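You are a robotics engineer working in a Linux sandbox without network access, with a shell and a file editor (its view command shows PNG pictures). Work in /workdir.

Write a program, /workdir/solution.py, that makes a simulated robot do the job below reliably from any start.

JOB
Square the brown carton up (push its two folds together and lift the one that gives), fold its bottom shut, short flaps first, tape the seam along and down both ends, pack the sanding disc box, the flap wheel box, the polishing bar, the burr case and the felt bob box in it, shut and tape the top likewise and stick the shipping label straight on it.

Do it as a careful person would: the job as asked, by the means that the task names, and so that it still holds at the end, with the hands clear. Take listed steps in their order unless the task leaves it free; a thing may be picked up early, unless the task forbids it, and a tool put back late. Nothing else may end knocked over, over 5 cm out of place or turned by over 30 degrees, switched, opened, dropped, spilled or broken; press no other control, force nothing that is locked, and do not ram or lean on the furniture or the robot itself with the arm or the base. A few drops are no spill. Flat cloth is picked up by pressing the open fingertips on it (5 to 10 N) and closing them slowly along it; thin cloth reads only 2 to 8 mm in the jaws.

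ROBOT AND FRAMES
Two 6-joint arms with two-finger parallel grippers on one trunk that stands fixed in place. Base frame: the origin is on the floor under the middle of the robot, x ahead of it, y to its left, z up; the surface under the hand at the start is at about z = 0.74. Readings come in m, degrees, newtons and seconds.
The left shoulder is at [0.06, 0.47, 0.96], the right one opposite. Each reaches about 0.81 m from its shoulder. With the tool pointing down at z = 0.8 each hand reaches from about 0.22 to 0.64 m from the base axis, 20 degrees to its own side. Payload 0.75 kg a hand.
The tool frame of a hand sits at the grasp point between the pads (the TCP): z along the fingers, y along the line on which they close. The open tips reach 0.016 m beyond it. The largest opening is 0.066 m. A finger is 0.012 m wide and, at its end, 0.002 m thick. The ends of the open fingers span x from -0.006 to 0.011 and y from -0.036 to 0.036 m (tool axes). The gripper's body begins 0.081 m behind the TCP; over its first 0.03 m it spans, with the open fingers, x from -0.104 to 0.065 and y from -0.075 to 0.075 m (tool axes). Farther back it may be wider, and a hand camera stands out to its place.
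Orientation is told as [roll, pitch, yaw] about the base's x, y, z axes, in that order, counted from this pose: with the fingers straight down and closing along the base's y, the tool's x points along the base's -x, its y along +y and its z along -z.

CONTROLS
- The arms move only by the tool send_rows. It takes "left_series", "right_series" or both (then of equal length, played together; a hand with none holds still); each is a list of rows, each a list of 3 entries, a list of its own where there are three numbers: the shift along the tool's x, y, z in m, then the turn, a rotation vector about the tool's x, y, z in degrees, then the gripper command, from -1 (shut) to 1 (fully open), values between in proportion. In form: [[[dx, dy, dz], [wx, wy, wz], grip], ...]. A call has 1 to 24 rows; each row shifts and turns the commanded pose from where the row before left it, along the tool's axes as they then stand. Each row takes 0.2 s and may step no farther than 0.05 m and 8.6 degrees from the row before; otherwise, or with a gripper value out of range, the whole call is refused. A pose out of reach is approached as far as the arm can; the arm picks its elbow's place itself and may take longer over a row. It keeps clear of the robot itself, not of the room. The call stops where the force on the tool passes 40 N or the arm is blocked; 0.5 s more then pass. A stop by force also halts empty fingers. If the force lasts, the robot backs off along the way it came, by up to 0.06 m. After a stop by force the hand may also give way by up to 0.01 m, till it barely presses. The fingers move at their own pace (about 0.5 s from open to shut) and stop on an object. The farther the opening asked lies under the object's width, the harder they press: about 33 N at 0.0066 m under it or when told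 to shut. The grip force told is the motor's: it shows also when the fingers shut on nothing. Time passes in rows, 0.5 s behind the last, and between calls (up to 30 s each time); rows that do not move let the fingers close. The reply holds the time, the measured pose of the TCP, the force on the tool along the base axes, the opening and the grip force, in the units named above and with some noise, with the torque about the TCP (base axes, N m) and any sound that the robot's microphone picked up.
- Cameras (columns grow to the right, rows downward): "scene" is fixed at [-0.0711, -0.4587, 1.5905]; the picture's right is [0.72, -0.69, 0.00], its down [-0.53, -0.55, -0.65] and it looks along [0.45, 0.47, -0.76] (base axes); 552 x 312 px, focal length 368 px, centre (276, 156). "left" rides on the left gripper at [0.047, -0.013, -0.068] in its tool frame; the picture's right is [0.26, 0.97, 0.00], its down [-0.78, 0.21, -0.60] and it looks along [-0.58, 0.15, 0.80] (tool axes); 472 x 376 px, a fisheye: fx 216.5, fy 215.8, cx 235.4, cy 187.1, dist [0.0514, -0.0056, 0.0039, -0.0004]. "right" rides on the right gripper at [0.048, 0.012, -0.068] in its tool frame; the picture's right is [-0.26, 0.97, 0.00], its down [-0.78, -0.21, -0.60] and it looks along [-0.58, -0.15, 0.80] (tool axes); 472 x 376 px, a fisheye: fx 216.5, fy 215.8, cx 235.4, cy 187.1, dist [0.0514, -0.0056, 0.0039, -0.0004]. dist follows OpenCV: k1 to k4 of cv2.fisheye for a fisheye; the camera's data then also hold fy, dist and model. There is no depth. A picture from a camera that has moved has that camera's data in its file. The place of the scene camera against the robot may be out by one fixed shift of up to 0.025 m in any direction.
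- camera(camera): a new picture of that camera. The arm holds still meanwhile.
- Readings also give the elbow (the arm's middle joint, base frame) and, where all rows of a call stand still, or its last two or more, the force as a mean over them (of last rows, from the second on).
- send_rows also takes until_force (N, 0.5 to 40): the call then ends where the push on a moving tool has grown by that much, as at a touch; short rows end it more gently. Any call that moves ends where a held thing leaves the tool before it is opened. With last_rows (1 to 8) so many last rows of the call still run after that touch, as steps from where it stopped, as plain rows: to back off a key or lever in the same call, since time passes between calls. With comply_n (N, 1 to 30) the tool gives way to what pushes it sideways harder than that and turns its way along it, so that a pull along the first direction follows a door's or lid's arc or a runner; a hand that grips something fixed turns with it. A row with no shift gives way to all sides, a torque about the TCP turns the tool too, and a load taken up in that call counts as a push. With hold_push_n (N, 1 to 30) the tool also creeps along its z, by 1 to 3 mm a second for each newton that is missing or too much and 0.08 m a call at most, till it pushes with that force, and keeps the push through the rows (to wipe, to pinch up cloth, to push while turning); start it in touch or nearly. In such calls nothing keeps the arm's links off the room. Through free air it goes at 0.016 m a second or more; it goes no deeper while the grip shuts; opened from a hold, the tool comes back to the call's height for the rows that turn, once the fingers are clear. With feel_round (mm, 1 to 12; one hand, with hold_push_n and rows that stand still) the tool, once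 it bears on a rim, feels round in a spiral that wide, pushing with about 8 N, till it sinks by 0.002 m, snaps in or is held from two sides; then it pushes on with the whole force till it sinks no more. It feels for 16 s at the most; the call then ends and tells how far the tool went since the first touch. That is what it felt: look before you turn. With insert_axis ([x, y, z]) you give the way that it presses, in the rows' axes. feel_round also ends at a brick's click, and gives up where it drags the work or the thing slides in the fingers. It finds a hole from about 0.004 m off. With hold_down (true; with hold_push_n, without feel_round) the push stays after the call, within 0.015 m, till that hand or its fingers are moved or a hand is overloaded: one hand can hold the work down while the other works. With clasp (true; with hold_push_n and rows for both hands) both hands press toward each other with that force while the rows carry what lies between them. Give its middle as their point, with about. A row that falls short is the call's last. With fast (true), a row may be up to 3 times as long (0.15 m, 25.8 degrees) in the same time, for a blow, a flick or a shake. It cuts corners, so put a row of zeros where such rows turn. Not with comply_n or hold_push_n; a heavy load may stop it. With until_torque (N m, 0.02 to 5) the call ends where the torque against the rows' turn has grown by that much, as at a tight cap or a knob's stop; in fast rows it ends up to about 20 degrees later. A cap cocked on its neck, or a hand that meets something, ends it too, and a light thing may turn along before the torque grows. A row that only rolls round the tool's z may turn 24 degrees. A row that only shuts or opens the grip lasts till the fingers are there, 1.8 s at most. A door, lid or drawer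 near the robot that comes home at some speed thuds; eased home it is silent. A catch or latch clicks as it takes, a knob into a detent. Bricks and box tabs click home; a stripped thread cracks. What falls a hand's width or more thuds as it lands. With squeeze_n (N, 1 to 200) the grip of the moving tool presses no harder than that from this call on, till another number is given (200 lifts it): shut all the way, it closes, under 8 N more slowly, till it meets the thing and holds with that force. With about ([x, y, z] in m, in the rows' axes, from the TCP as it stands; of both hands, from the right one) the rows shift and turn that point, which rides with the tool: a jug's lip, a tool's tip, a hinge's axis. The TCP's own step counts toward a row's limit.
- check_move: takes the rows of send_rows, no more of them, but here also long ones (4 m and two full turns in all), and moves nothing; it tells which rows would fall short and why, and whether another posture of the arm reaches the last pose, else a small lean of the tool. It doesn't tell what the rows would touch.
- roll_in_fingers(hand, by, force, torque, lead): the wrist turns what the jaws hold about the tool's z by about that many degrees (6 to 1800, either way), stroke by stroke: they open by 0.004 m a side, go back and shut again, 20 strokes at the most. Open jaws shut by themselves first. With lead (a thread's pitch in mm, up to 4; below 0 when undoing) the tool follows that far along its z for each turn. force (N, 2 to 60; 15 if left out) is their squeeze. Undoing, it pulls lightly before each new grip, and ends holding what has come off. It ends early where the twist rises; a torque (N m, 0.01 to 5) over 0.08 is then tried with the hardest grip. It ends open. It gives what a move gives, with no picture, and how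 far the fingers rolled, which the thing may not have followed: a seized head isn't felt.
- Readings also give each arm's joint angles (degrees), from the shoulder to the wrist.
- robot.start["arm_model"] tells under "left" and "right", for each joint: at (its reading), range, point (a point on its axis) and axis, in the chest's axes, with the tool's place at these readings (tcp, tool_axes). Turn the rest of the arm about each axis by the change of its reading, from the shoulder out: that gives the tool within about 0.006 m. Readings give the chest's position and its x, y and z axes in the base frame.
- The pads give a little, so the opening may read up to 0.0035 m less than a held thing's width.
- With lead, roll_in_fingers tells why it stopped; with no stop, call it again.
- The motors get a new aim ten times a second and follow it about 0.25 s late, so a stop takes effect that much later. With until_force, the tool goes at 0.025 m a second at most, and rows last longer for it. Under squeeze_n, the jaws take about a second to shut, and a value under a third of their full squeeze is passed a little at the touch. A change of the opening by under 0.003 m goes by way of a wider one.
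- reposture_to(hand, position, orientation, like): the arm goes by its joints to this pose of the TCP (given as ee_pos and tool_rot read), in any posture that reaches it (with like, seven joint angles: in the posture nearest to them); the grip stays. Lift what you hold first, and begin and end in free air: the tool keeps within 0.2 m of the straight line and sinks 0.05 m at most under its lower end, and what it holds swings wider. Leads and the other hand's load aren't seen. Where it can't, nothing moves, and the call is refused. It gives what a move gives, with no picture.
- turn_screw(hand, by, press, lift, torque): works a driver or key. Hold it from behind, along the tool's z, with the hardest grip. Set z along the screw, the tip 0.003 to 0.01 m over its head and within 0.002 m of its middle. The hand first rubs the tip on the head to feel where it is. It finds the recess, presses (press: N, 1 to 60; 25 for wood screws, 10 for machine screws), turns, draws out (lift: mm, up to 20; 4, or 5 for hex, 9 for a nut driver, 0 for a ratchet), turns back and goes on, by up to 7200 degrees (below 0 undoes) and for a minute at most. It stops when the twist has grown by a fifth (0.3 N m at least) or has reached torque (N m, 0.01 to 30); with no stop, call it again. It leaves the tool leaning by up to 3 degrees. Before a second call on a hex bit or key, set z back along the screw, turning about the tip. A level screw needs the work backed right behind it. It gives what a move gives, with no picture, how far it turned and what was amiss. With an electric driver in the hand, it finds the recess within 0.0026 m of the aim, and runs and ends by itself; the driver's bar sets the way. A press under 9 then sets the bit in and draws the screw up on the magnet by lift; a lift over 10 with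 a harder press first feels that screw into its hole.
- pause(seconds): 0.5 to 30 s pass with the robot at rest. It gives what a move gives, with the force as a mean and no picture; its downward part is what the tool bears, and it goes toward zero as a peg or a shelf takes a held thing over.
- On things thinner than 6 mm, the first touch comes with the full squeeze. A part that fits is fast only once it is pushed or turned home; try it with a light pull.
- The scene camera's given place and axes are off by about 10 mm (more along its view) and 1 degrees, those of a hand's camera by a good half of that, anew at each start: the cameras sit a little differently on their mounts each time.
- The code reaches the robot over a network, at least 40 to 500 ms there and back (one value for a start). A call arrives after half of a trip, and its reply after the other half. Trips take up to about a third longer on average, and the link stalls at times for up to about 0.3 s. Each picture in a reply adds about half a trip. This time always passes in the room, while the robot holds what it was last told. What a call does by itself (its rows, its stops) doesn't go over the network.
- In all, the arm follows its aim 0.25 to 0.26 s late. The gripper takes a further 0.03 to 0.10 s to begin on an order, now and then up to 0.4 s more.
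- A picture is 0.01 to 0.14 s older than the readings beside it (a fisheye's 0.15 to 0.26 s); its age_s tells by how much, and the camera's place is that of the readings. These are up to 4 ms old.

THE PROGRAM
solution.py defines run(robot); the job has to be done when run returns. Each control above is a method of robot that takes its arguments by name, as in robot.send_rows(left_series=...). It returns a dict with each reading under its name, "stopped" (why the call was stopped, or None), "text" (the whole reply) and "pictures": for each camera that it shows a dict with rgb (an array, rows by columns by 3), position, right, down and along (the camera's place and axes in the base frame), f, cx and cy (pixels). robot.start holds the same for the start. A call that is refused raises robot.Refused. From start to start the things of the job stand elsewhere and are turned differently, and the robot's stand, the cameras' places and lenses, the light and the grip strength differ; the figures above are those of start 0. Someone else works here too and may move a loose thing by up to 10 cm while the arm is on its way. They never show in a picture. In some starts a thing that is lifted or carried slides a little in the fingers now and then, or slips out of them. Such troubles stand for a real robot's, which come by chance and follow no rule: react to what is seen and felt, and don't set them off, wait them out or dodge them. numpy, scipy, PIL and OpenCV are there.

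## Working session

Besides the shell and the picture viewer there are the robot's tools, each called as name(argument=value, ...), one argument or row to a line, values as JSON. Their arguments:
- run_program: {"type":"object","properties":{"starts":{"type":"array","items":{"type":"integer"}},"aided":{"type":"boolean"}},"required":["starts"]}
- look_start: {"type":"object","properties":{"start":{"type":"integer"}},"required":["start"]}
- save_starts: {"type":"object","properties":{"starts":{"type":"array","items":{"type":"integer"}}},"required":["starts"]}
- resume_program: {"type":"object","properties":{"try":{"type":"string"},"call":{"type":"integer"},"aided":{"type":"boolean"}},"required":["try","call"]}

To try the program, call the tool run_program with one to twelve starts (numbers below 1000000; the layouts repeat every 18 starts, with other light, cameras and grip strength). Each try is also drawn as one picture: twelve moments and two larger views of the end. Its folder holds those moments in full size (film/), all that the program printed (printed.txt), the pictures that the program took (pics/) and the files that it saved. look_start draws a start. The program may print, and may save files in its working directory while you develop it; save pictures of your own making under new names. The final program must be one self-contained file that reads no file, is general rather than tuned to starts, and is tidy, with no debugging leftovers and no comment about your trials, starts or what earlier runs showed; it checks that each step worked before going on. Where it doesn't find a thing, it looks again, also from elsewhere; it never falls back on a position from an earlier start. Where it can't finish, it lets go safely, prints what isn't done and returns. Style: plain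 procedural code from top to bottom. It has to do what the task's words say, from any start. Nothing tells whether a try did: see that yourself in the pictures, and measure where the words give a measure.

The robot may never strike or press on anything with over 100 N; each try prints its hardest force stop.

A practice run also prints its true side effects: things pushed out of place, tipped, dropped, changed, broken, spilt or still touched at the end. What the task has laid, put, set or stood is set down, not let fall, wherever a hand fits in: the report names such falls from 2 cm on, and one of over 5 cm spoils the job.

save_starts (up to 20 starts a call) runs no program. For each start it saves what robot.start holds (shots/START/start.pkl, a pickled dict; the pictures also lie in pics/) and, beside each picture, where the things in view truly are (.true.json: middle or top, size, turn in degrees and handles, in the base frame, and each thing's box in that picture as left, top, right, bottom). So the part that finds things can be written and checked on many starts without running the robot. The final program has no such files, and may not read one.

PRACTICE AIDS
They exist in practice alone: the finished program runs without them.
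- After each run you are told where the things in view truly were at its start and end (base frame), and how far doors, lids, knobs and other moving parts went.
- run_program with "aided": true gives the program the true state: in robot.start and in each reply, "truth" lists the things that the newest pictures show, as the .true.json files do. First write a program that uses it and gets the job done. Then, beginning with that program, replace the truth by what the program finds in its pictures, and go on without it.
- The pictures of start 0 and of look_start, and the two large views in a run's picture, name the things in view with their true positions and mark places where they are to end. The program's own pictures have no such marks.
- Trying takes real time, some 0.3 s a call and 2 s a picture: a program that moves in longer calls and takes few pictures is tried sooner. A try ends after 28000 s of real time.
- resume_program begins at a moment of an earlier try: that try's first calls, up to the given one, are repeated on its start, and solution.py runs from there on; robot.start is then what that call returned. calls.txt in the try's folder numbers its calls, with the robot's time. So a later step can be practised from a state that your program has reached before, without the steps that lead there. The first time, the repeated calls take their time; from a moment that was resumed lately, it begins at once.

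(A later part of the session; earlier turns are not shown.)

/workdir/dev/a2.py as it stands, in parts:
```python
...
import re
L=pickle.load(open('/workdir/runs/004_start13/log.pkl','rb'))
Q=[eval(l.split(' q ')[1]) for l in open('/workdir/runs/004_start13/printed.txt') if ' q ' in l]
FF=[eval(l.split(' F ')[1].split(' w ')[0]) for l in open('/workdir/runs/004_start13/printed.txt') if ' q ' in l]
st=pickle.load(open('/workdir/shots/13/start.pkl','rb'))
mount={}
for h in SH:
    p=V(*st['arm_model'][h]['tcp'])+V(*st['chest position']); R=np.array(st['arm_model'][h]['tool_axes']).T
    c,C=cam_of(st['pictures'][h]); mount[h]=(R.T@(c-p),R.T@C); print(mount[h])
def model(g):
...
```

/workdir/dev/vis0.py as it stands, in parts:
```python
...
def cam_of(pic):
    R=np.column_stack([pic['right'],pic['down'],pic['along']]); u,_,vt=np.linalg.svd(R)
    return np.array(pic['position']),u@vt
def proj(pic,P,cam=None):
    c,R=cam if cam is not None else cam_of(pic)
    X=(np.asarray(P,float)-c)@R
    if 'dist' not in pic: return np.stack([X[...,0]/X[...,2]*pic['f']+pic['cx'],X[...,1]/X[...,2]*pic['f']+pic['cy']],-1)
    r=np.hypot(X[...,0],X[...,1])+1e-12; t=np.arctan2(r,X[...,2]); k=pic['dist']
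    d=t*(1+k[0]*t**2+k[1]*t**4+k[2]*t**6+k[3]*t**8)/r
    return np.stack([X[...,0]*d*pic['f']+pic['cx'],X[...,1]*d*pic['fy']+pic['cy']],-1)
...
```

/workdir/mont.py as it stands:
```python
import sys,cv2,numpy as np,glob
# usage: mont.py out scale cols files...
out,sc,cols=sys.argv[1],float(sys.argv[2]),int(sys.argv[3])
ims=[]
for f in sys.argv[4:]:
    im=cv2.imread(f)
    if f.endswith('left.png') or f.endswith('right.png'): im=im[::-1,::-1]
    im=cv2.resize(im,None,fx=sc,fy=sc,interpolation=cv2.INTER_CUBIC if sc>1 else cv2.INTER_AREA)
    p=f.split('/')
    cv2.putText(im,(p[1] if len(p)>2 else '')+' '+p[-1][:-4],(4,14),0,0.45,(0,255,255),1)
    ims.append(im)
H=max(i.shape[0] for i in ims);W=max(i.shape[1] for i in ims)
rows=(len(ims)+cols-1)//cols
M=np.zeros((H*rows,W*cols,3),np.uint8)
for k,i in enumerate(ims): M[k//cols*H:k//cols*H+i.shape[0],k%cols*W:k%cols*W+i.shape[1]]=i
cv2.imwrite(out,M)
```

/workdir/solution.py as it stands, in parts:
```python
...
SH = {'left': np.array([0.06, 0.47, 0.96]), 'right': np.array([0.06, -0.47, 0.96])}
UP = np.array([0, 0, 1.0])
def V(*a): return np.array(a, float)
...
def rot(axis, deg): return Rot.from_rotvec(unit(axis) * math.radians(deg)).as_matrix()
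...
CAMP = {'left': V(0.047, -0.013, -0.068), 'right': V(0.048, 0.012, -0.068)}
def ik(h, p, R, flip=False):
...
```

View /workdir/view/a.png

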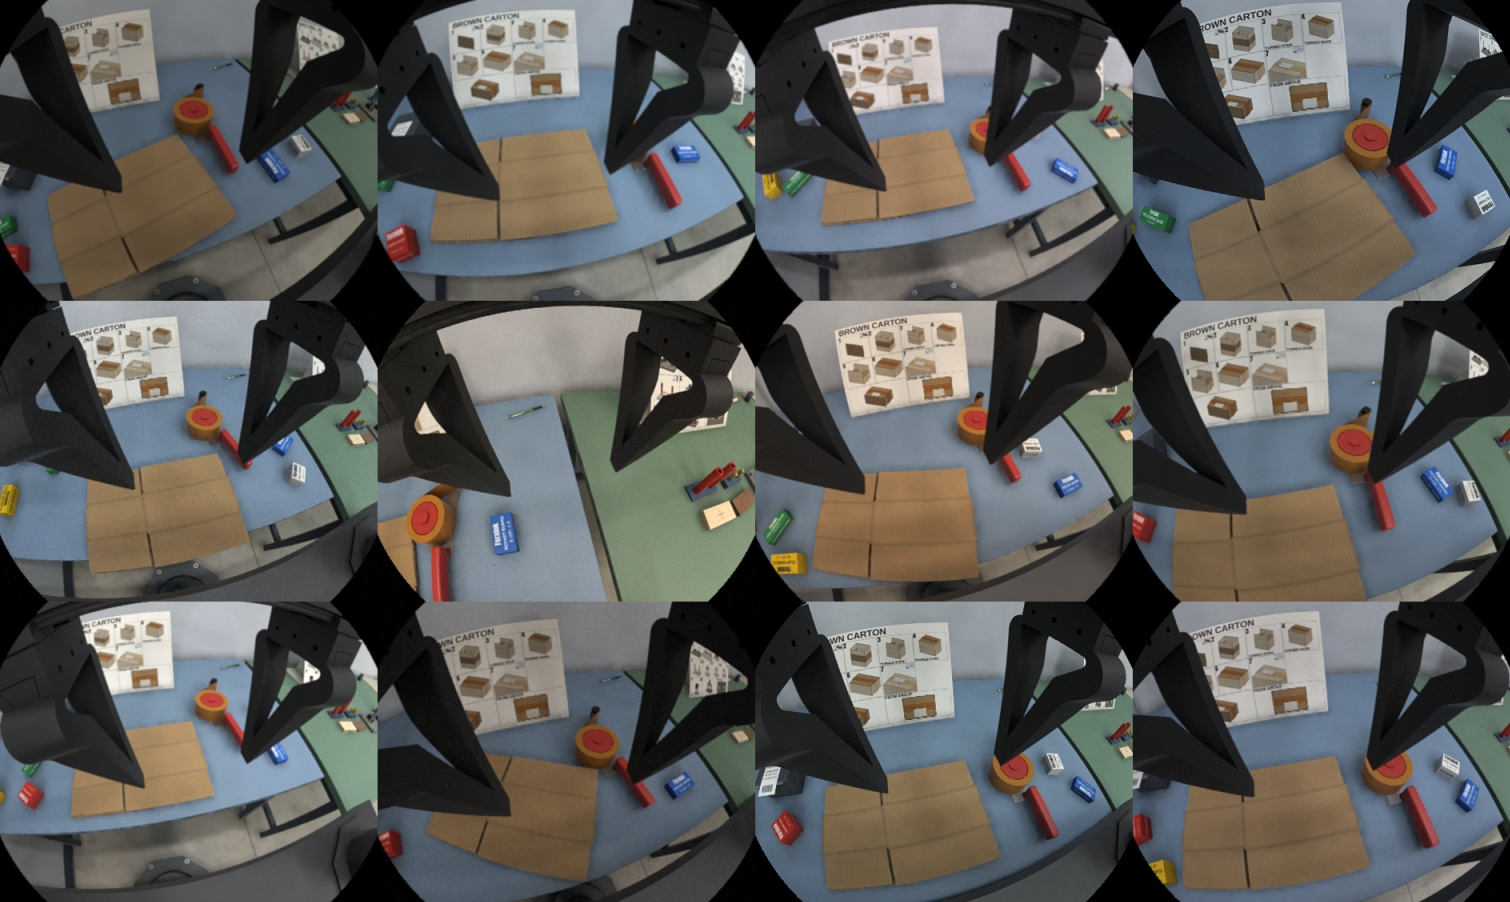

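```bash
cd /workdir
cat > dev/a4.py <<'E'
from vis0 import *
L=pickle.load(open('/workdir/runs/004_start13/log.pkl','rb'))
st=pickle.load(open('/workdir/shots/13/start.pkl','rb'))
T={}
for _,_,r in L:
    for t in r['truth']: T[t['name']]=t
for n,t in T.items():
    if 'carton' not in n or 'right' in n: print(t)
mount={}
for h in SH:
    p=V(*st['arm_model'][h]['tcp'])+V(*st['chest position']); R=np.array(st['arm_model'][h]['tool_axes']).T
    c,C=cam_of(st['pictures'][h]); mount[h]=(R.T@(c-p),R.T@C)
def fk(h,q):
    A=rot(UP,q[0]); e=SH[h]+A@rot([0,1,0],q[1]+11.23)@UP*0.3059; F=A@rot([0,1,0],q[1]+q[2]); w=e+F[:,2]*0.3
    R=F@rot(UP,q[3])@rot([0,1,0],q[4])@rot(UP,q[5]); return w+R[:,2]*0.1997,R
CAL={'left':(V(-0.34,-0.4,-0.11,-1.32,1.37,-4.6),V(-6.93,-5.43,0.98)/1e3,V(-0.22,-0.01,0),V(8.6,1.8,-0.3)/1e3),'right':(V(-0.65,-0.56,-0.67,3.13,-0.32,-2.3),V(-14.24,-3.63,2.58)/1e3,V(-0.26,-0.65,0),V(-2.1,-5.5,-7.7)/1e3)}
CAL['left'][1][:]+=np.cross(np.radians([0,0,2.29]),CAMP['left']);CAL['right'][1][:]+=np.cross(np.radians([0,0,1.15]),CAMP['right'])
def truecam(h,pic):
    c,C=cam_of(pic); R=C@mount[h][1].T; p=c-R@mount[h][0]; q=ik(h,p,R)*(V(-1,1,1,-1,1,-1) if h=='left' else 1)
    dq,mp,mr,b=CAL[h]; p,R=fk(h,q+dq)
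    return p+b+R@(mount[h][0]+mp),R@Rot.from_rotvec(mr,degrees=True).as_matrix()@mount[h][1]
if __name__=='__main__':
  print(CAL)
  ims=[]
  for i in [0,1,3,5]:
    pic=L[i][2]['pictures']['right']; cam=truecam('right',pic)
    X,Y=np.meshgrid(np.arange(-0.05,0.17,0.0003),np.arange(0.08,-0.08,-0.0003))
    u=proj(pic,np.stack([X+0.363,Y-0.215,X*0+0.794],-1),cam).astype(np.float32)
    im=cv2.remap(pic['rgb'][:,:,::-1],u[...,0],u[...,1],cv2.INTER_CUBIC)
    im=(255*(im/255.)**0.7).astype(np.uint8)
    for x in np.arange(-0.04,0.17,0.02):
        k=int(round((x+0.05)/0.0003)); im[::3,k]=(0,255,0); cv2.putText(im,'%d'%round(x*1000),(k+2,12),0,0.4,(0,255,255))
    for y in np.arange(-0.06,0.07,0.02):
        k=int(round((0.08-y)/0.0003)); im[k,::3]=(0,255,0); cv2.putText(im,'%d'%round(y*1000),(2,k-2),0,0.4,(0,255,255))
    ims.append(im)
  cv2.imwrite('/workdir/view/a.png',np.vstack([np.hstack(ims[:2]),np.hstack(ims[2:])]))
E
cd dev; python3 a4.py; MUJOCO_GL=osmesa python3 -c "
import mujoco
m=mujoco.MjModel.from_xml_string('<mujoco><worldbody><geom size=\"1\"/></worldbody></mujoco>');r=mujoco.Renderer(m);print('gl ok')" 2>&1 | tail -1
```

```text
{'name': 'sanding disc box', 'centre': [0.244, 0.519, 0.759], 'size': [0.056, 0.056, 0.038], 'yaw': 133.0, 'tilt': 0, 'foot_top_z': [0.74, 0.778]}
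{'name': 'flap wheel box', 'centre': [0.354, 0.532, 0.758], 'size': [0.09, 0.046, 0.036], 'yaw': -36.0, 'tilt': 0, 'foot_top_z': [0.74, 0.776]}
{'name': 'polishing bar', 'centre': [0.556, 0.234, 0.753], 'size': [0.1, 0.036, 0.026], 'yaw': 130.0, 'tilt': 0, 'foot_top_z': [0.74, 0.766]}
{'name': 'burr case', 'centre': [0.271, -0.387, 0.751], 'size': [0.08, 0.045, 0.022], 'yaw': 114.0, 'tilt': 0, 'foot_top_z': [0.74, 0.762]}
{'name': 'felt bob box', 'centre': [0.384, -0.366, 0.757], 'size': [0.054, 0.044, 0.034], 'yaw': -19.0, 'tilt': 0, 'foot_top_z': [0.74, 0.774]}
{'name': 'shipping label', 'centre': [0.473, 0.395, 0.815], 'size': [0.06, 0.09, 0.0], 'yaw': -90.0, 'tilt': 0, 'foot_top_z': [0.814, 0.816]}
{'name': 'red tape gun', 'centre': [0.363, -0.215, 0.769], 'size': [0.307, 0.125, 0.058], 'yaw': 0.0, 'tilt': 0, 'foot_top_z': [0.74, 0.798], 'handles': [[0.27, -0.232, 0.769]]}
{'name': 'brown carton right top flap', 'centre': [0.427, -0.035, 0.744], 'handles': [[0.457, -0.035, 0.744]], 'moves': 'turns', 'axis': [0.0, -1.0, 0.03], 'pivot': [0.389, -0.035, 0.744], 'now': -0.0, 'shut_open': [90.0, 0.0]}
{'name': 'brown carton right wall', 'centre': [0.345, -0.035, 0.744], 'moves': 'turns', 'axis': [-1.0, 0.0, 0.0], 'pivot': [0.345, 0.04, 0.743], 'now': 2.0, 'shut_open': [90.0, 0.0]}
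{'name': 'pen', 'centre': [0.79, -0.425, 0.745], 'size': [0.142, 0.012, 0.01], 'yaw': -75.0, 'tilt': 0, 'foot_top_z': [0.74, 0.75]}
{'name': 'label feeder', 'centre': [0.511, 0.395, 0.777], 'size': [0.12, 0.118, 0.075], 'yaw': -90.0, 'tilt': 0, 'foot_top_z': [0.74, 0.815]}
{'name': 'brown carton right bottom flap', 'centre': [0.263, -0.035, 0.744], 'handles': [[0.233, -0.011, 0.744]], 'moves': 'turns', 'axis': [0.0, 1.0, -0.03], 'pivot': [0.301, -0.035, 0.744], 'now': -0.0, 'shut_open': [90.0, 0.0]}
{'name': 'leaflet', 'centre': [0.739, 0.075, 0.873], 'size': [0.42, 0.193, 0.265], 'yaw': -90.0, 'tilt': 0, 'foot_top_z': [0.74, 1.005]}
{'left': (array([-0.34, -0.4 , -0.11, -1.32,  1.37, -4.6 ]), array([-0.0064, -0.0036,  0.001 ]), array([-0.22, -0.01,  0.  ]), array([ 0.0086,  0.0018, -0.0003])), 'right': (array([-0.65, -0.56, -0.67,  3.13, -0.32, -2.3 ]), array([-0.0145, -0.0027,  0.0026]), array([-0.26, -0.65,  0.  ]), array([-0.0021, -0.0055, -0.0077]))}
AttributeError: 'NoneType' object has no attribute 'glGetError'
```

View /workdir/view/a.png

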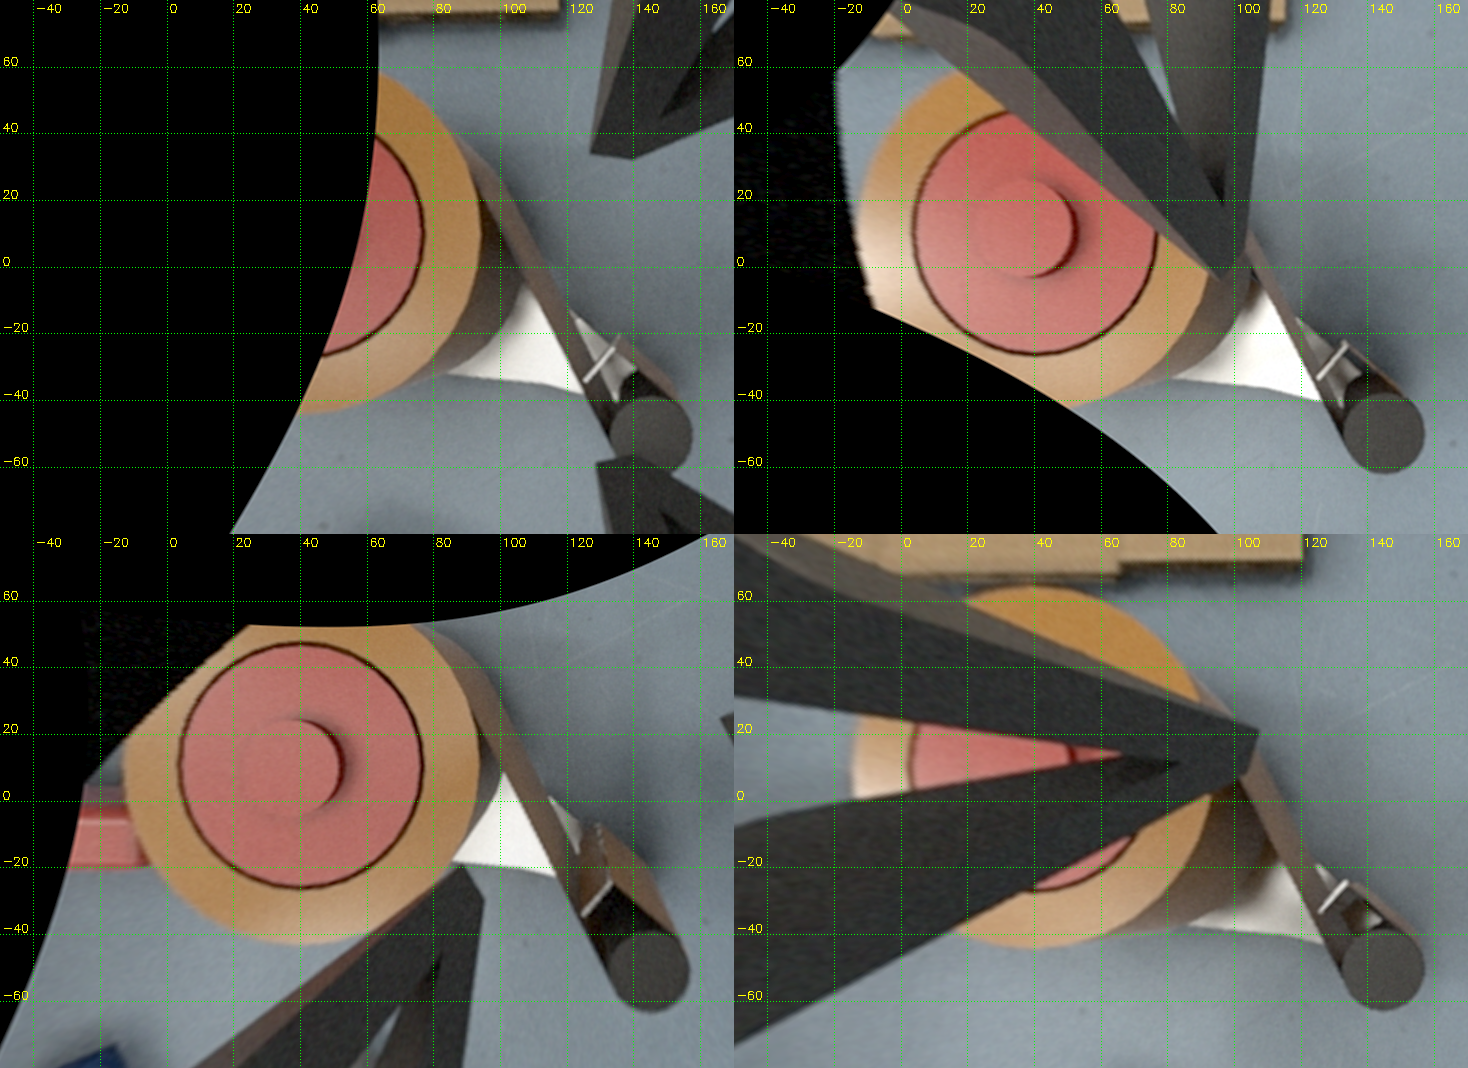

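```bash
cd /workdir
cat > dev/lib1.py <<'E'
import math, pickle, time
import numpy as np, cv2
from scipy.spatial.transform import Rotation as Rot
np.set_printoptions(precision=4, suppress=True, linewidth=200)
DOWN = np.diag([-1.0, 1.0, -1.0])
SH = {'left': np.array([0.06, 0.47, 0.96]), 'right': np.array([0.06, -0.47, 0.96])}
EX, EY, UP = np.eye(3)
def V(*a): return np.array(a, float)
def unit(v): v = np.asarray(v, float); return v / np.linalg.norm(v)
def rot(axis, deg): return Rot.from_rotvec(unit(axis) * math.radians(deg)).as_matrix()
def dirn(az, el=0): return rot(UP, az) @ rot(EY, -el) @ EX
def frame(z, x=None, y=None):
    z = unit(z)
    if y is not None:
        y = unit(np.asarray(y, float) - z * np.dot(y, z)); x = np.cross(y, z)
    else:
        x = unit(np.asarray(x, float) - z * np.dot(x, z)); y = np.cross(z, x)
    return np.column_stack([x, y, z])
SIGN = {'left': V(-1, 1, 1, -1, 1, -1), 'right': np.ones(6)}
QLO = V(-170, -100, 20, -172, -102, -172); QHI = V(170, 68, 172, 172, 123, 172)
class S:
    dq = {'left': V(-0.34, -0.4, -0.11, -1.32, 1.37, -4.6), 'right': V(-0.65, -0.56, -0.67, 3.13, -0.32, -2.3)}
    base = {'left': V(8.6, 1.8, -0.3) / 1e3, 'right': V(-2.1, -5.5, -7.7) / 1e3}
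def fk0(h, q):
    A = rot(UP, q[0]); e = SH[h] + A @ rot(EY, q[1] + 11.23) @ UP * 0.3059; F = A @ rot(EY, q[1] + q[2]); w = e + F[:, 2] * 0.3
    R = F @ rot(UP, q[3]) @ rot(EY, q[4]) @ rot(UP, q[5]); return w + R[:, 2] * 0.1997, R
def fk(h, q):
    p, R = fk0(h, q + S.dq[h]); return p + S.base[h], R
def ik0(h, p, R):
    w = p - 0.1997 * R[:, 2] - SH[h]
    az = math.atan2(w[1], w[0]); d = np.linalg.norm(w); a, b = 0.3059, 0.3
    if d > a + b: return []
    bend = math.acos((d * d - a * a - b * b) / (2 * a * b))
    up = math.atan2(math.hypot(w[0], w[1]), w[2]) - math.atan2(b * math.sin(bend), a + b * math.cos(bend))
    F = rot(UP, math.degrees(az)) @ rot(EY, math.degrees(up + bend))
    e = Rot.from_matrix(F.T @ R).as_euler('ZYZ', degrees=True)
    arm = [math.degrees(az), math.degrees(up) - 11.23, math.degrees(bend) + 11.23]
    return [np.r_[arm, e], np.r_[arm, (V(e[0] + 180, -e[1], e[2] + 180) + 180) % 360 - 180]]
def ik(h, p, R, near=None, branch=None):
    near = S.q[h] if near is None else near
    qs = [q - S.dq[h] for q in ik0(h, V(*p) - S.base[h], R)]
    if not qs: raise RuntimeError('out of reach %s %s' % (h, p))
    q = qs[branch] if branch is not None else min(qs, key=lambda q: np.abs((q - near + 180) % 360 - 180).sum())
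    if (q < QLO).any() or (q > QHI).any(): raise RuntimeError('limit %s %s %s' % (h, p, q))
    return q
def read_q(h, r=None):
    r = r or S.last
    q = np.delete(r[h + '_joint angles'], 2) * SIGN[h]
    return q
def pose(h): return fk(h, read_q(h))
def init(robot):
    S.robot = robot; S.last = robot.start; S.log = []
    if 'left_ee_pos' not in S.last: S.last = robot.pause(seconds=0.5)
    S.q = {h: read_q(h) for h in SH}
    S.grip = {h: 1.0 if S.last[h + '_grip_width'] > 0.06 else -1.0 for h in SH}
def rows_for(h, qs):
    p, R = fk0(h, S.q[h]); out = []
    for q in qs:
        n, N = fk0(h, q)
        out.append([(R.T @ (n - p)).tolist(), Rot.from_matrix(R.T @ N).as_rotvec(degrees=True).tolist(), float(S.grip[h])])
        p, R = n, N
    return out
def line(a, b, n):
    w = Rot.from_matrix(a[1].T @ b[1]).as_rotvec()
    return [(a[0] + (b[0] - a[0]) * t, a[1] @ Rot.from_rotvec(w * t).as_matrix()) for t in np.arange(1, n + 1) / n]
def nsteps(a, b, step, turn=8.0):
    return max(1, math.ceil(np.linalg.norm(b[0] - a[0]) / step), math.ceil(np.degrees(Rot.from_matrix(a[1].T @ b[1]).magnitude()) / turn))
def playq(paths, **kw):
    n = max(len(p) for p in paths.values())
    for i in range(0, n, 24):
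        args = {h + '_series': rows_for(h, p[i:i + 24]) for h, p in paths.items()}
        S.last = r = S.robot.send_rows(**args, **kw)
        S.log.append(('rows', {h: [S.q[h]] + list(p[i:i + 24]) for h, p in paths.items()}, r))
        for h, p in paths.items(): S.q[h] = p[i:i + 24][-1]
        extra = [l for l in r['text'].split('\n') if not l.startswith(('t:', 'left_', 'right_', 'chest', 'left joints', 'right joints'))]
        if extra: print('   >>', r['t'], extra)
        if r['stopped']:
            for h in paths: S.q[h] = read_q(h)
            return r
    return r
def solve(h, poses):
    q = S.q[h]; out = []
    for p, R in poses:
        q = ik(h, p, R, q); out.append(q)
    return out
def play(paths, **kw): return playq({h: solve(h, p) for h, p in paths.items()}, **kw)
def cmd(h): return fk(h, S.q[h])
def move(step=0.03, turn=8.0, **kw):
    goals = {h: kw.pop(h) for h in SH if h in kw}
    goals = {h: (np.array(g[0], float) if g[0] is not None else cmd(h)[0], g[1] if g[1] is not None else cmd(h)[1]) for h, g in goals.items()}
    n = max(nsteps(cmd(h), g, step, turn) for h, g in goals.items())
    return play({h: line(cmd(h), g, n) for h, g in goals.items()}, **kw)
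def shift(h, d, **kw): return move(**{h: (cmd(h)[0] + V(*d), None)}, **kw)
def jmove(step=0.045, **goals):
    goals = {h: g if len(g) == 6 else ik(h, g[0], g[1], branch=g[2] if len(g) > 2 else 0) for h, g in goals.items()}
    n = 1
    for h, g in goals.items():
        P = [fk0(h, q) for q in np.linspace(S.q[h], g, 21)]
        n = max([n] + [nsteps(a, b, step / 20, 8 / 20) for a, b in zip(P, P[1:])] + [math.ceil(np.abs(g - S.q[h]).max() / 12)])
    return playq({h: np.linspace(S.q[h], g, n + 1)[1:] for h, g in goals.items()})
def grip(n=1, **kw):
    g = {h: kw.pop(h) for h in SH if h in kw}
    S.grip.update(g); return playq({h: [S.q[h]] * n for h in g}, **kw)
def show(h, tag=''):
    r = S.last; p, R = pose(h); c = cmd(h)
    print(tag, h[0], 't', r['t'], 'p', p, 'e', np.round((p - c[0]) * 1000, 1), 'r', np.round(Rot.from_matrix(R @ c[1].T).as_rotvec(degrees=True), 1), 'F', r.get(h + '_mean force', r[h + '_ft_force']), 'w', r[h + '_grip_width'], r[h + '_grasp_force'], 'q', np.round(read_q(h)).astype(int))
def snap(c, tag=''):
    r = S.robot.camera(camera=c); S.log.append((tag, c, r)); S.truth = {t['name']: t for t in r.get('truth', [])}; return r
def carton(tag=''):
    print(tag, ' '.join('%s=%.0f' % (''.join(w[0] for w in n.split()[2:]), t['now']) for n, t in sorted(S.truth.items()) if 'now' in t), [(t.get('centre', t.get('top')), t['yaw'], t.get('tilt')) for n, t in S.truth.items() if n in ('brown carton', 'brown carton inside')])
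def dump(): pickle.dump(S.log, open('log.pkl', 'wb'))
def run(robot):
    init(robot)
    try: main()
    except Exception:
        import traceback; print(traceback.format_exc())
    dump()
def tip(p, R, x=0.0, y=0.0): return V(*p) - R @ V(x, y, 0.016), R
E
cat > dev/e3.py <<'E'
def main():
    cx = 0.345
    def RL(t): return frame(dirn(-90, -90 + t), x=EY)
    def RR(t): return frame(dirn(90, -90 + t), x=-EY)
    jmove(left=tip([cx, 0.28, 0.86], RL(40)), right=tip([cx, -0.125, 0.86], RR(12)))
    move(left=tip([cx, 0.275, 0.75], RL(40), 0.011), right=tip([cx, -0.133, 0.75], RR(12), 0.011))
    show('left'); show('right'); snap('right'); snap('left')
    for z in (0.744, 0.74, 0.736):
        move(left=tip([cx, 0.275, z], RL(40), 0.011), right=tip([cx, -0.133, z], RR(12), 0.011)); show('left'); show('right')
    move(left=tip([cx, 0.269, 0.738], RL(40), 0.011), right=tip([cx, -0.117, 0.738], RR(12), 0.011), step=0.004); show('left'); show('right')
    snap('right'); carton('touch')
    def arc(a0, a1):
        out = []
        for a in np.linspace(a0, a1, int(abs(a1 - a0) / 4) + 2)[1:]:
            r = np.interp(a, [0, 30, 70, 180], [0.141, 0.14, 0.135, 0.135])
            out.append(tip(V(cx, 0.04, 0.743) + r * dirn(-90, a) + 0.003 * dirn(-90, a - 90), RR(np.interp(a, [0, 10, 50, 100, 150], [12, 14, 50, 50, 35])), -0.006))
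        return out
    a0 = 0
    for a in (15, 40, 70):
        play({'right': arc(a0, a)}); a0 = a; show('left'); show('right'); snap('right'); carton(a)
    snap('scene')
    for a, back in ((90, 40), (110, 60), (125, 70)):
        if a > 100: move(left=tip([cx, 0.271, 0.739], RL(52), 0.011))
        play({'right': arc(a0, a)}); show('left'); show('right'); snap('right'); carton(a)
        play({'right': arc(a, back)}); a0 = back; snap('right'); carton('back')
    S.robot.pause(seconds=10); snap('scene'); carton('10s')
E
cat dev/lib1.py dev/e3.py > solution.py
```

```text
(no output)
```

run_program(
  starts=[13],
  aided=true,
)

```text
start 13: the program ran to its end; ended at 58 s after 32 calls; force stops 0; side effects: none; picture: runs/005_start13/film.png
truly, at the start (base frame, m): brown carton middle [0.345, 0.15, 0.742], turned -90.0 degrees; sanding disc box middle [0.244, 0.519, 0.759], turned 133.0 degrees; brown carton inside top [0.303, 0.15, 0.818], turned -90.0 degrees; flap wheel box middle [0.354, 0.532, 0.758], turned -36.0 degrees; polishing bar middle [0.556, 0.234, 0.753], turned 130.0 degrees; burr case middle [0.271, -0.387, 0.751], turned 114.0 degrees; felt bob box middle [0.384, -0.366, 0.757], turned -19.0 degrees; shipping label middle [0.473, 0.395, 0.815], turned -90.0 degrees; brown carton back wall middle [0.345, 0.0, 0.751], turned to 178.0 degrees (shut 90.0, open 0.0); brown carton back top flap middle [0.431, 0.0, 0.751], turned to 0.0 degrees (shut 90.0, open 0.0); brown carton back bottom flap middle [0.259, 0.0, 0.751], turned to 0.0 degrees (shut 90.0, open 0.0); brown carton front top flap middle [0.431, 0.15, 0.742], turned to 0.0 degrees (shut 90.0, open 0.0); brown carton left wall middle [0.345, 0.185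, 0.748], turned to 2.0 degrees (shut 90.0, open 0.0); brown carton front bottom flap middle [0.259, 0.15, 0.742], turned to 0.0 degrees (shut 90.0, open 0.0); brown carton left top flap middle [0.428, 0.185, 0.748], turned to 0.0 degrees (shut 90.0, open 0.0); red tape gun middle [0.363, -0.215, 0.769], turned 0.0 degrees
truly, at the end (base frame, m): brown carton middle [0.347, 0.152, 0.742], turned -90.0 degrees; sanding disc box middle [0.244, 0.519, 0.759], turned 133.0 degrees; brown carton inside top [0.305, 0.152, 0.818], turned -90.0 degrees; flap wheel box middle [0.354, 0.532, 0.758], turned -36.0 degrees; polishing bar middle [0.556, 0.234, 0.753], turned 130.0 degrees; burr case middle [0.271, -0.387, 0.751], turned 114.0 degrees; felt bob box middle [0.384, -0.366, 0.757], turned -19.0 degrees; shipping label middle [0.473, 0.395, 0.815], turned -90.0 degrees; brown carton left wall middle [0.348, 0.187, 0.748], turned to 2.0 degrees (shut 90.0, open 0.0); brown carton left bottom flap middle [0.265, 0.187, 0.748], turned to 0.0 degrees (shut 90.0, open 0.0); brown carton back wall middle [0.347, 0.002, 0.751], turned to 178.0 degrees (shut 90.0, open 0.0); brown carton left top flap middle [0.43, 0.186, 0.748], turned to 0.0 degrees (shut 90.0, open 0.0); brown carton back bottom flap middle [0.26, 0.002, 0.751], turned to 0.0 degrees (shut 90.0, open 0.0); brown carton front bottom flap middle [0.261, 0.152, 0.742], turned to 0.0 degrees (shut 90.0, open 0.0); brown carton back top flap middle [0.433, 0.001, 0.751], turned to 0.0 degrees (shut 90.0, open 0.0); brown carton front top flap middle [0.434, 0.151, 0.742], turned to 0.0 degrees (shut 90.0, open 0.0)
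truly, parts that move: brown carton back wall turns from 90 (shut) to 0 (open) degrees: 178 at the start, 178 to 178 on the way, 178 at the end; brown carton back top flap turns from 90 (shut) to 0 (open) degrees: 0 at the start, 0 to 0 on the way, 0 at the end; brown carton back bottom flap turns from 90 (shut) to 0 (open) degrees: 0 at the start, 0 to 0 on the way, 0 at the end; brown carton front top flap turns from 90 (shut) to 0 (open) degrees: 0 at the start, 0 to 0 on the way, 0 at the end; brown carton left wall turns from 90 (shut) to 0 (open) degrees: 2 at the start, 2 to 2 on the way, 2 at the end; brown carton front bottom flap turns from 90 (shut) to 0 (open) degrees: 0 at the start, 0 to 0 on the way, 0 at the end; brown carton left top flap turns from 90 (shut) to 0 (open) degrees: 0 at the start, 0 to 0 on the way, 0 at the end; brown carton left bottom flap turns from 90 (shut) to 0 (open) degrees: 0 at the start, 0 to 0 on the way, 0 at the end
 ([0.304, 0.153, 0.818], -90.0, None)]
 l t 16.7 p [0.3452 0.272  0.7606] e [0.2 1.2 3.3] r [-0.1 -0.1  0. ] F [-3.1, 1.2, 3.5] w 0.066 0.1 q [-14  28 134 -81  38 156]
 r t 16.7 p [ 0.3441 -0.082   0.8295] e [-0.9  1.3 -8.5] r [-0.8  0.5  0.3] F [3.4, 4.0, -2.0] w 0.066 0.0 q [ 43  26 111  62  32 -99]
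40 bbf=0 bw=178 lbf=0 ltf=0 lw=2 rbf=-0 rtf=-0 rw=2 [([0.347, 0.153, 0.742], -90.0, 0), ([0.305, 0.153, 0.818], -90.0, None)]
 l t 19.5 p [0.3461 0.2721 0.7607] e [1.1 1.2 3.3] r [-0.  -0.3  0.1] F [-1.8, 2.1, 3.9] w 0.066 0.0 q [-14  28 134 -81  38 156]
 r t 19.5 p [ 0.343  -0.0283  0.8741] e [-2.  -3.2 -0.4] r [0.3 0.2 0.1] F [-1.1, -2.3, -0.4] w 0.066 0.1 q [  46   26  106   74   34 -104]
70 bbf=0 btf=0 bw=178 fbf=0 ftf=0 lbf=0 ltf=0 lw=2 [([0.347, 0.153, 0.742], -90.0, 0), ([0.305, 0.153, 0.818], -90.0, None)]
 l t 22.4 p [0.346  0.2721 0.7602] e [1.  1.2 2.8] r [-0.1 -0.2  0.2] F [-1.9, 0.9, 4.9] w 0.066 0.0 q [-14  28 134 -81  38 156]
 r t 22.4 p [0.3441 0.0194 0.8909] e [-0.9 -1.5  7.2] r [ 0.5 -0.3  0.4] F [-1.9, -4.2, 1.9] w 0.066 0.2 q [ 51  29  96  66  33 -92]
90 bbf=0 btf=0 bw=178 fbf=0 ftf=0 lbf=0 ltf=0 lw=2 [([0.347, 0.152, 0.742], -90.0, 0), ([0.305, 0.153, 0.818], -90.0, None)]
back bbf=0 bw=178 lbf=0 ltf=0 lw=2 rbf=-0 rtf=-0 rw=2 [([0.347, 0.152, 0.742], -90.0, 0), ([0.305, 0.152, 0.818], -90.0, None)]
 l t 32.2 p [0.3455 0.2756 0.7602] e [ 0.5 -1.2  2.7] r [ 0.1 -0.2  0. ] F [-0.2, 1.1, 2.5] w 0.066 0.0 q [ -8  34 134 -87  50 169]
 r t 32.2 p [0.3452 0.0656 0.886 ] e [ 0.2 -1.9  8.6] r [ 0.5 -0.5 -0.1] F [-3.1, -6.0, 0.9] w 0.066 0.1 q [ 55  36  84  51  32 -73]
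110 bbf=0 btf=0 bw=178 fbf=0 ftf=0 lbf=0 ltf=0 lw=2 [([0.347, 0.152, 0.742], -90.0, 0), ([0.305, 0.152, 0.818], -90.0, None)]
back bbf=0 btf=0 bw=178 fbf=0 ftf=0 lbf=0 ltf=0 lw=2 [([0.347, 0.152, 0.742], -90.0, 0), ([0.305, 0.152, 0.818], -90.0, None)]
 l t 41.7 p [0.3462 0.2755 0.7599] e [ 1.2 -1.3  2.4] r [ 0.1 -0.2  0.1] F [0.5, -0.7, 1.8] w 0.066 0.1 q [ -8  34 134 -87  50 169]
 r t 41.7 p [0.3469 0.0981 0.8715] e [ 1.9 -1.7  8.4] r [ 0.7 -0.6 -0. ] F [-3.7, -5.4, 1.4] w 0.066 0.0 q [ 57  43  71  36  36 -58]
125 bbf=0 btf=0 bw=178 fbf=0 ftf=0 lbf=0 ltf=0 lw=2 [([0.347, 0.152, 0.742], -90.0, 0), ([0.305, 0.152, 0.818], -90.0, None)]
back bbf=0 btf=0 bw=178 fbf=0 ftf=0 lbf=0 ltf=0 lw=2 [([0.347, 0.152, 0.742], -90.0, 0), ([0.305, 0.152, 0.818], -90.0, None)]
10s bbf=0 btf=0 bw=178 fbf=0 ftf=0 lbf=0 ltf=0 lw=2 [([0.347, 0.152, 0.742], -90.0, 0), ([0.305, 0.152, 0.818], -90.0, None)]
```

```bash
cd /workdir; cat > last.sh <<'E'
#!/bin/bash
# last.sh scale cols [first] [count] : montage of last run's pictures
R=$(ls -d runs/* | tail -1); F=$(ls $R/pics/*.png | grep -v /000_ | tail -n +${3:-1} | head -${4:-100}); python3 mont.py view/a.png $1 $2 $F; echo $R
E
chmod +x last.sh; ./last.sh 0.8 4; cat $(ls -d runs/* | tail -1)/printed.txt | head -14
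```

```text
runs/005_start13
 l t 6.0 p [0.3427 0.2766 0.7738] e [-2.3 -0.3  4.5] r [-0.1  0.  -0.1] F [-3.7, 0.6, 2.1] w 0.066 0.1 q [-13  25 135 -78  38 153]
 r t 6.0 p [ 0.3494 -0.1229  0.7803] e [ 4.4  2.6 12.3] r [ 1. -1. -0.] F [1.1, 0.4, 1.4] w 0.066 0.1 q [ 48  31 104  10  38 -51]
 l t 7.9 p [0.3435 0.2766 0.7668] e [-1.5 -0.3  3.5] r [-0.1  0.   0.1] F [-4.0, 1.8, 2.7] w 0.066 0.1 q [-13  26 135 -79  38 155]
 r t 7.9 p [ 0.3489 -0.1225  0.7725] e [ 3.9  3.1 10.6] r [ 1.  -1.  -0.1] F [1.6, 0.5, 1.9] w 0.066 0.1 q [ 48  32 104  11  36 -51]
 l t 8.9 p [0.3437 0.2767 0.7625] e [-1.3 -0.2  3.1] r [-0.  -0.1  0.1] F [-3.2, 1.4, 2.4] w 0.066 0.1 q [-13  27 135 -80  38 156]
 r t 8.9 p [ 0.3484 -0.1232  0.7672] e [3.4 2.4 9.3] r [ 0.8 -0.8 -0.1] F [-0.3, -2.1, 1.9] w 0.066 0.0 q [ 48  33 104  11  36 -52]
 l t 9.9 p [0.3432 0.2766 0.7601] e [-1.8 -0.3  4.8] r [-0.1 -0.1  0.1] F [-5.0, 5.6, 12.4] w 0.066 0.1 q [-13  28 135 -81  38 157]
 r t 9.9 p [ 0.3486 -0.1219  0.7644] e [ 3.6  3.7 10.5] r [ 1.  -1.  -0.2] F [1.7, 1.0, 1.7] w 0.066 0.0 q [ 48  33 104  11  35 -52]
 l t 11.7 p [0.3447 0.2754 0.7605] e [-0.3  4.6  3.2] r [-0.1 -0.   0.3] F [-4.8, 7.8, 8.9] w 0.066 0.1 q [-14  28 135 -81  38 156]
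 r t 11.7 p [ 0.346  -0.1103  0.7629] e [ 1.  -0.8  7. ] r [ 0.6 -0.6 -0. ] F [-3.2, -6.3, 1.9] w 0.066 0.0 q [ 49  34 101  10  37 -50]
touch bbf=0 bw=178 lbf=0 ltf=0 lw=2 rbf=-0 rw=2 [([0.346, 0.156, 0.742], -90.0, 0), ([0.304, 0.156, 0.818], -90.0, None)]
 l t 13.9 p [0.3441 0.2729 0.7602] e [-0.9  2.   2.9] r [-0.1  0.   0.1] F [-3.5, 2.1, 3.3] w 0.066 0.1 q [-14  28 135 -81  38 156]
 r t 13.9 p [ 0.3417 -0.1067  0.7813] e [-3.3  0.5 -8.4] r [-0.7  0.7  0.3] F [2.4, 4.8, -1.6] w 0.066 0.1 q [ 48  31 104  19  36 -58]
15 bw=178 lbf=0 ltf=0 lw=2 rbf=-0 rtf=-0 rw=2 [([0.346, 0.153, 0.742], -90.0, 0), ([0.304, 0.153, 0.818], -90.0, None)]
```

View /workdir/view/a.png

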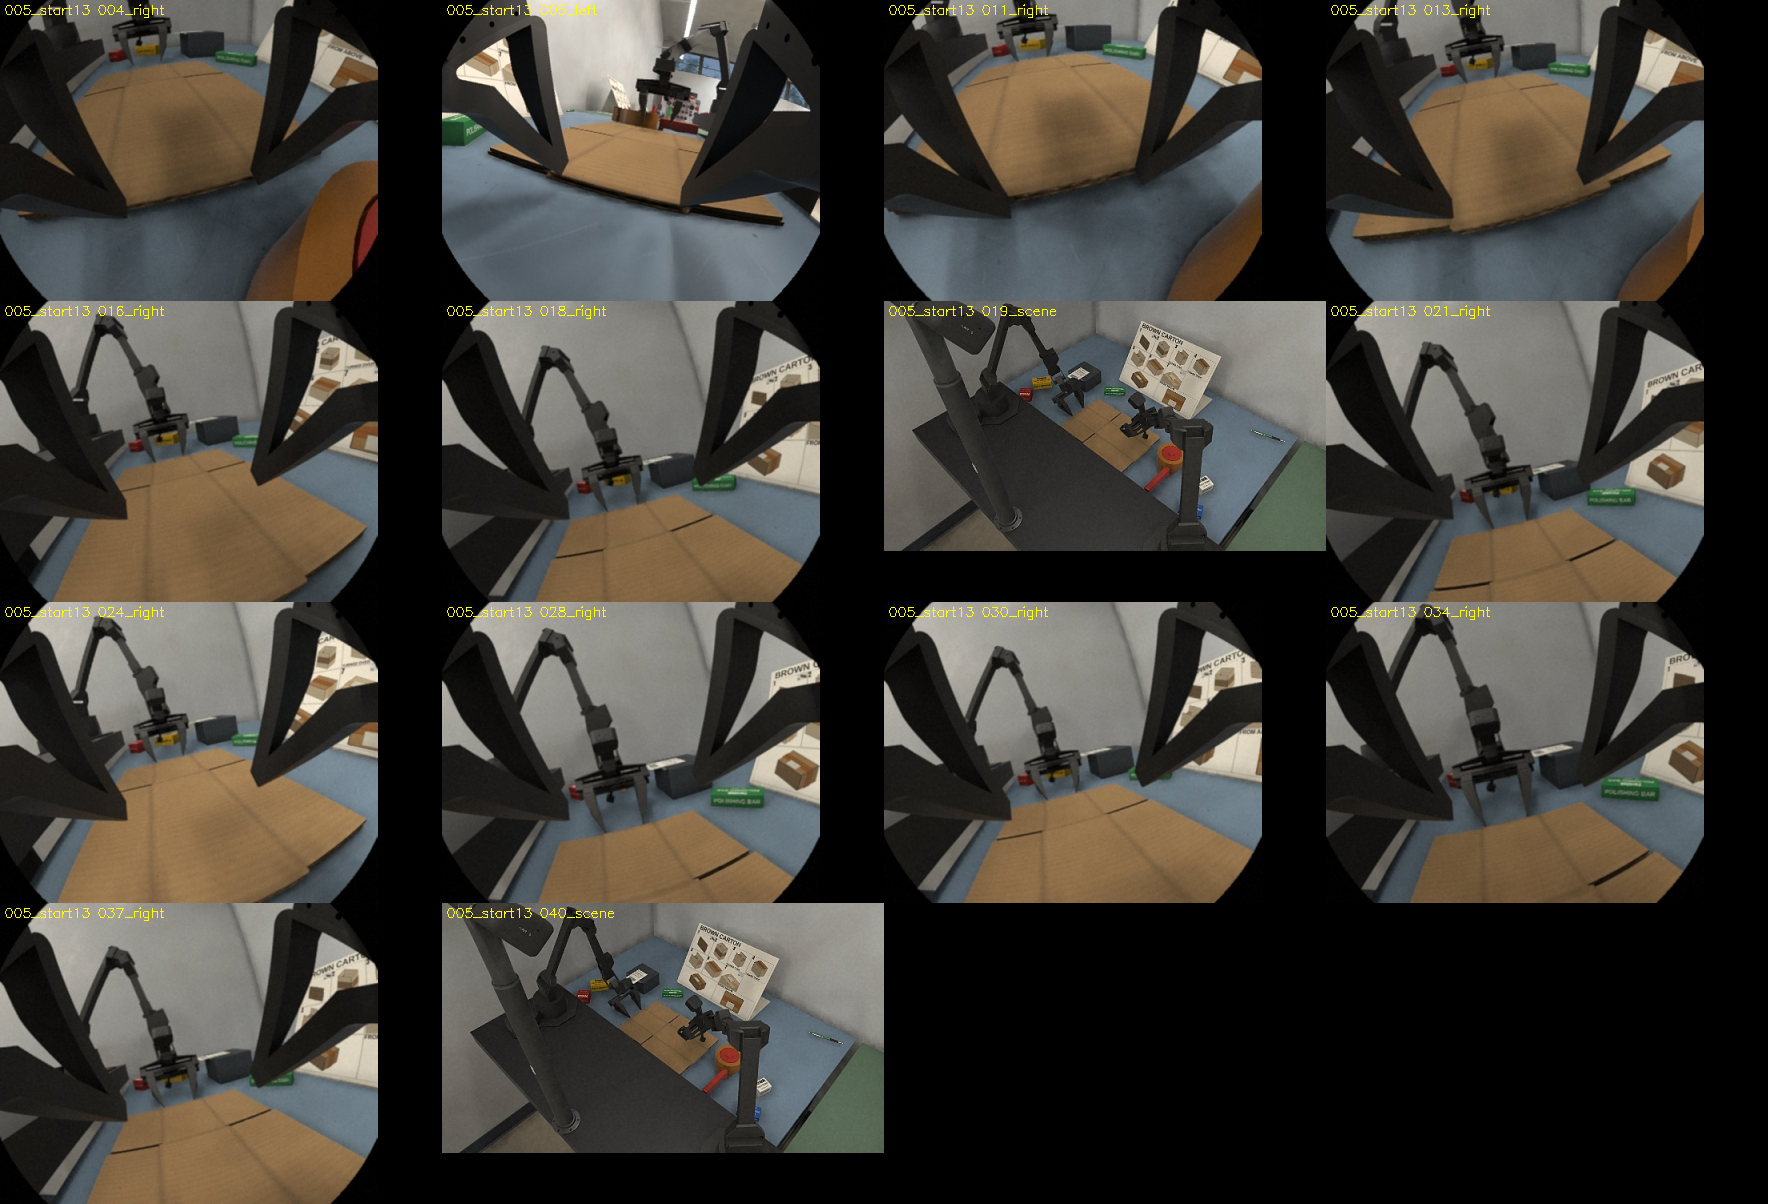

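```bash
cd /workdir/dev; cat > a5.py <<'E'
from lib1 import *
import sys
L=pickle.load(open(sys.argv[1],'rb'))
def jac(h,q):
    p,R=fk0(h,q); J=[]
    for i in range(6):
        a,A=fk0(h,q+np.eye(6)[i]*0.01); J.append(np.r_[a-p,Rot.from_matrix(A@R.T).as_rotvec()]/np.radians(0.01))
    return np.array(J).T
for H in SH:
  for tag,c,r in L:
    if tag!='rows' or H not in c: continue
    h=H; qs=np.array(c[h]); q=read_q(h,r)
    tau=jac(h,q).T@np.r_[r[h+'_ft_force'],r[h+'_ft_torque']]
    print(h[0],r['t'],'step',np.round(qs[-1]-qs[-2],1),'lag',np.round(qs[-1]-q,1),'tau',np.round(-tau,2))
E
python3 a5.py ../runs/005_start13/log.pkl
```

```text
l 4.4 step [ 0.6  1.2  1.  -3.1 -1.8  8.2] lag [ 0.4  0.8  0.2 -0.1  0.1  0.3] tau [ 0.05  0.79  0.62  0.18 -0.22 -0.04]
l 6.0 step [-0.7  5.4 -0.6 -6.1 -1.4  7.2] lag [ 0.1  1.  -0.5 -0.5 -0.2  0.8] tau [ 0.57 -0.1  -1.41 -0.33 -0.66  0.01]
l 7.9 step [-0.   1.3 -0.2 -1.3 -0.2  1.7] lag [ 0.1  0.8 -0.4 -0.3 -0.1  0.6] tau [ 0.33 -0.06 -1.61 -0.44 -0.57 -0.02]
l 8.9 step [ 0.   0.9 -0.1 -0.9 -0.1  1.1] lag [ 0.1  0.8 -0.5 -0.1  0.   0.4] tau [ 0.33 -0.   -1.28 -0.39 -0.52 -0.04]
l 9.9 step [ 0.   0.9 -0.1 -0.9 -0.1  1.1] lag [ 0.1  1.1 -0.6 -0.3 -0.1  0.7] tau [-0.39  2.15 -1.7  -0.54 -1.19  0.1 ]
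l 11.7 step [-0.2 -0.1 -0.  -0.1 -0.1 -0.2] lag [-0.9  0.8 -0.5 -0.8 -0.3  0.3] tau [-0.91  1.09 -2.17 -0.82 -0.61 -0.02]
l 27.8 step [ 3.4  3.3 -0.3 -1.9  6.4  5.7] lag [ 0.4  0.8 -0.1 -0.   0.5  0.5] tau [ 0.17  0.6   0.07 -0.02 -0.29 -0.03]
l 37.5 step [0. 0. 0. 0. 0. 0.] lag [ 0.3  0.6 -0.   0.1  0.2  0.4] tau [-0.09  0.45  0.2   0.06 -0.11 -0.02]
r 4.4 step [-0.6 -1.7  4.2  0.4 -2.9 -5.8] lag [-0.2 -1.1  0.3 -0.1 -0.4  0.2] tau [-0.22 -0.15  1.55 -0.15  0.96  0.  ]
r 6.0 step [ 0.1  3.5  0.3  1.1 -3.7 -1.3] lag [ 0.2  1.5  0.1  0.  -0.2  0.1] tau [0.19 0.72 0.66 0.08 0.15 0.07]
r 7.9 step [ 0.   0.8  0.   0.3 -0.8 -0.3] lag [ 0.1  1.3  0.1 -0.   0.   0.1] tau [ 0.39  0.98  0.9   0.04  0.21 -0.  ]
r 8.9 step [ 0.   0.5  0.   0.2 -0.5 -0.2] lag [ 0.1  1.1  0.1  0.1 -0.1 -0.1] tau [ 0.5   0.32 -0.47  0.16 -0.45 -0.02]
r 9.9 step [-0.   0.5 -0.   0.2 -0.5 -0.2] lag [-0.   1.3  0.1  0.   0.1 -0.2] tau [0.25 0.96 1.01 0.06 0.26 0.03]
r 11.7 step [ 0.3  0.3 -0.6 -0.2  0.3  0.5] lag [ 0.1  1.3 -0.8 -0.1  0.4  0.2] tau [ 0.68 -0.36 -2.24  0.25 -1.12 -0.03]
r 13.9 step [-0.9 -1.6  1.9  5.2 -1.8 -5.1] lag [-0.3 -1.2  0.3  0.  -0.1 -0. ] tau [-0.53  0.05  1.54 -0.22  0.7   0.03]
r 16.7 step [-0.4 -0.2  0.6  6.6  0.5 -6.2] lag [-0.2 -1.3  0.6  0.5  0.  -0.4] tau [ 0.26 -0.17  1.47 -0.21  0.77  0.05]
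r 19.5 step [ 0.8  0.5 -1.6 -1.4 -0.3  2.3] lag [ 0.3  0.4 -0.9 -1.1 -0.4  1.3] tau [ 0.04 -0.52 -1.04  0.21 -0.31 -0.04]
r 22.4 step [ 0.7  0.9 -1.7 -1.1 -0.2  1.8] lag [ 0.2  1.  -0.5 -0.1 -0.4  0.5] tau [ 0.1   0.69 -0.72  0.15 -0.55  0.02]
r 26.2 step [ 0.3 -0.1 -0.5 -7.  -0.9  6.4] lag [ 0.1 -0.9 -0.7 -1.  -0.2  0.7] tau [ 0.36 -1.73 -1.18  0.27  0.06 -0.02]
r 32.2 step [ 0.8  1.5 -3.  -4.4  0.5  4.9] lag [ 0.1  1.3 -0.8 -0.   0.2  0.2] tau [ 0.12  0.1  -1.49  0.24 -0.66 -0.02]
r 36.1 step [-0.8 -0.3  1.5  1.5  0.4 -2.5] lag [-0.4 -1.2  0.2 -0.2  0.3  0.2] tau [ 0.52 -0.51  1.05 -0.18  0.73  0.01]
r 41.7 step [ 0.6  1.9 -3.3 -3.4  1.2  3.8] lag [ 0.2  1.1 -0.8 -0.5  0.3  0.9] tau [-0.5   0.38 -1.14  0.04 -0.83 -0.02]
r 45.9 step [-0.8 -0.5  1.7  1.5  0.3 -2.4] lag [-0.3 -1.2  0.2 -0.1  0.3 -0.1] tau [ 0.97 -0.87  1.05 -0.15  0.99  0.01]
```

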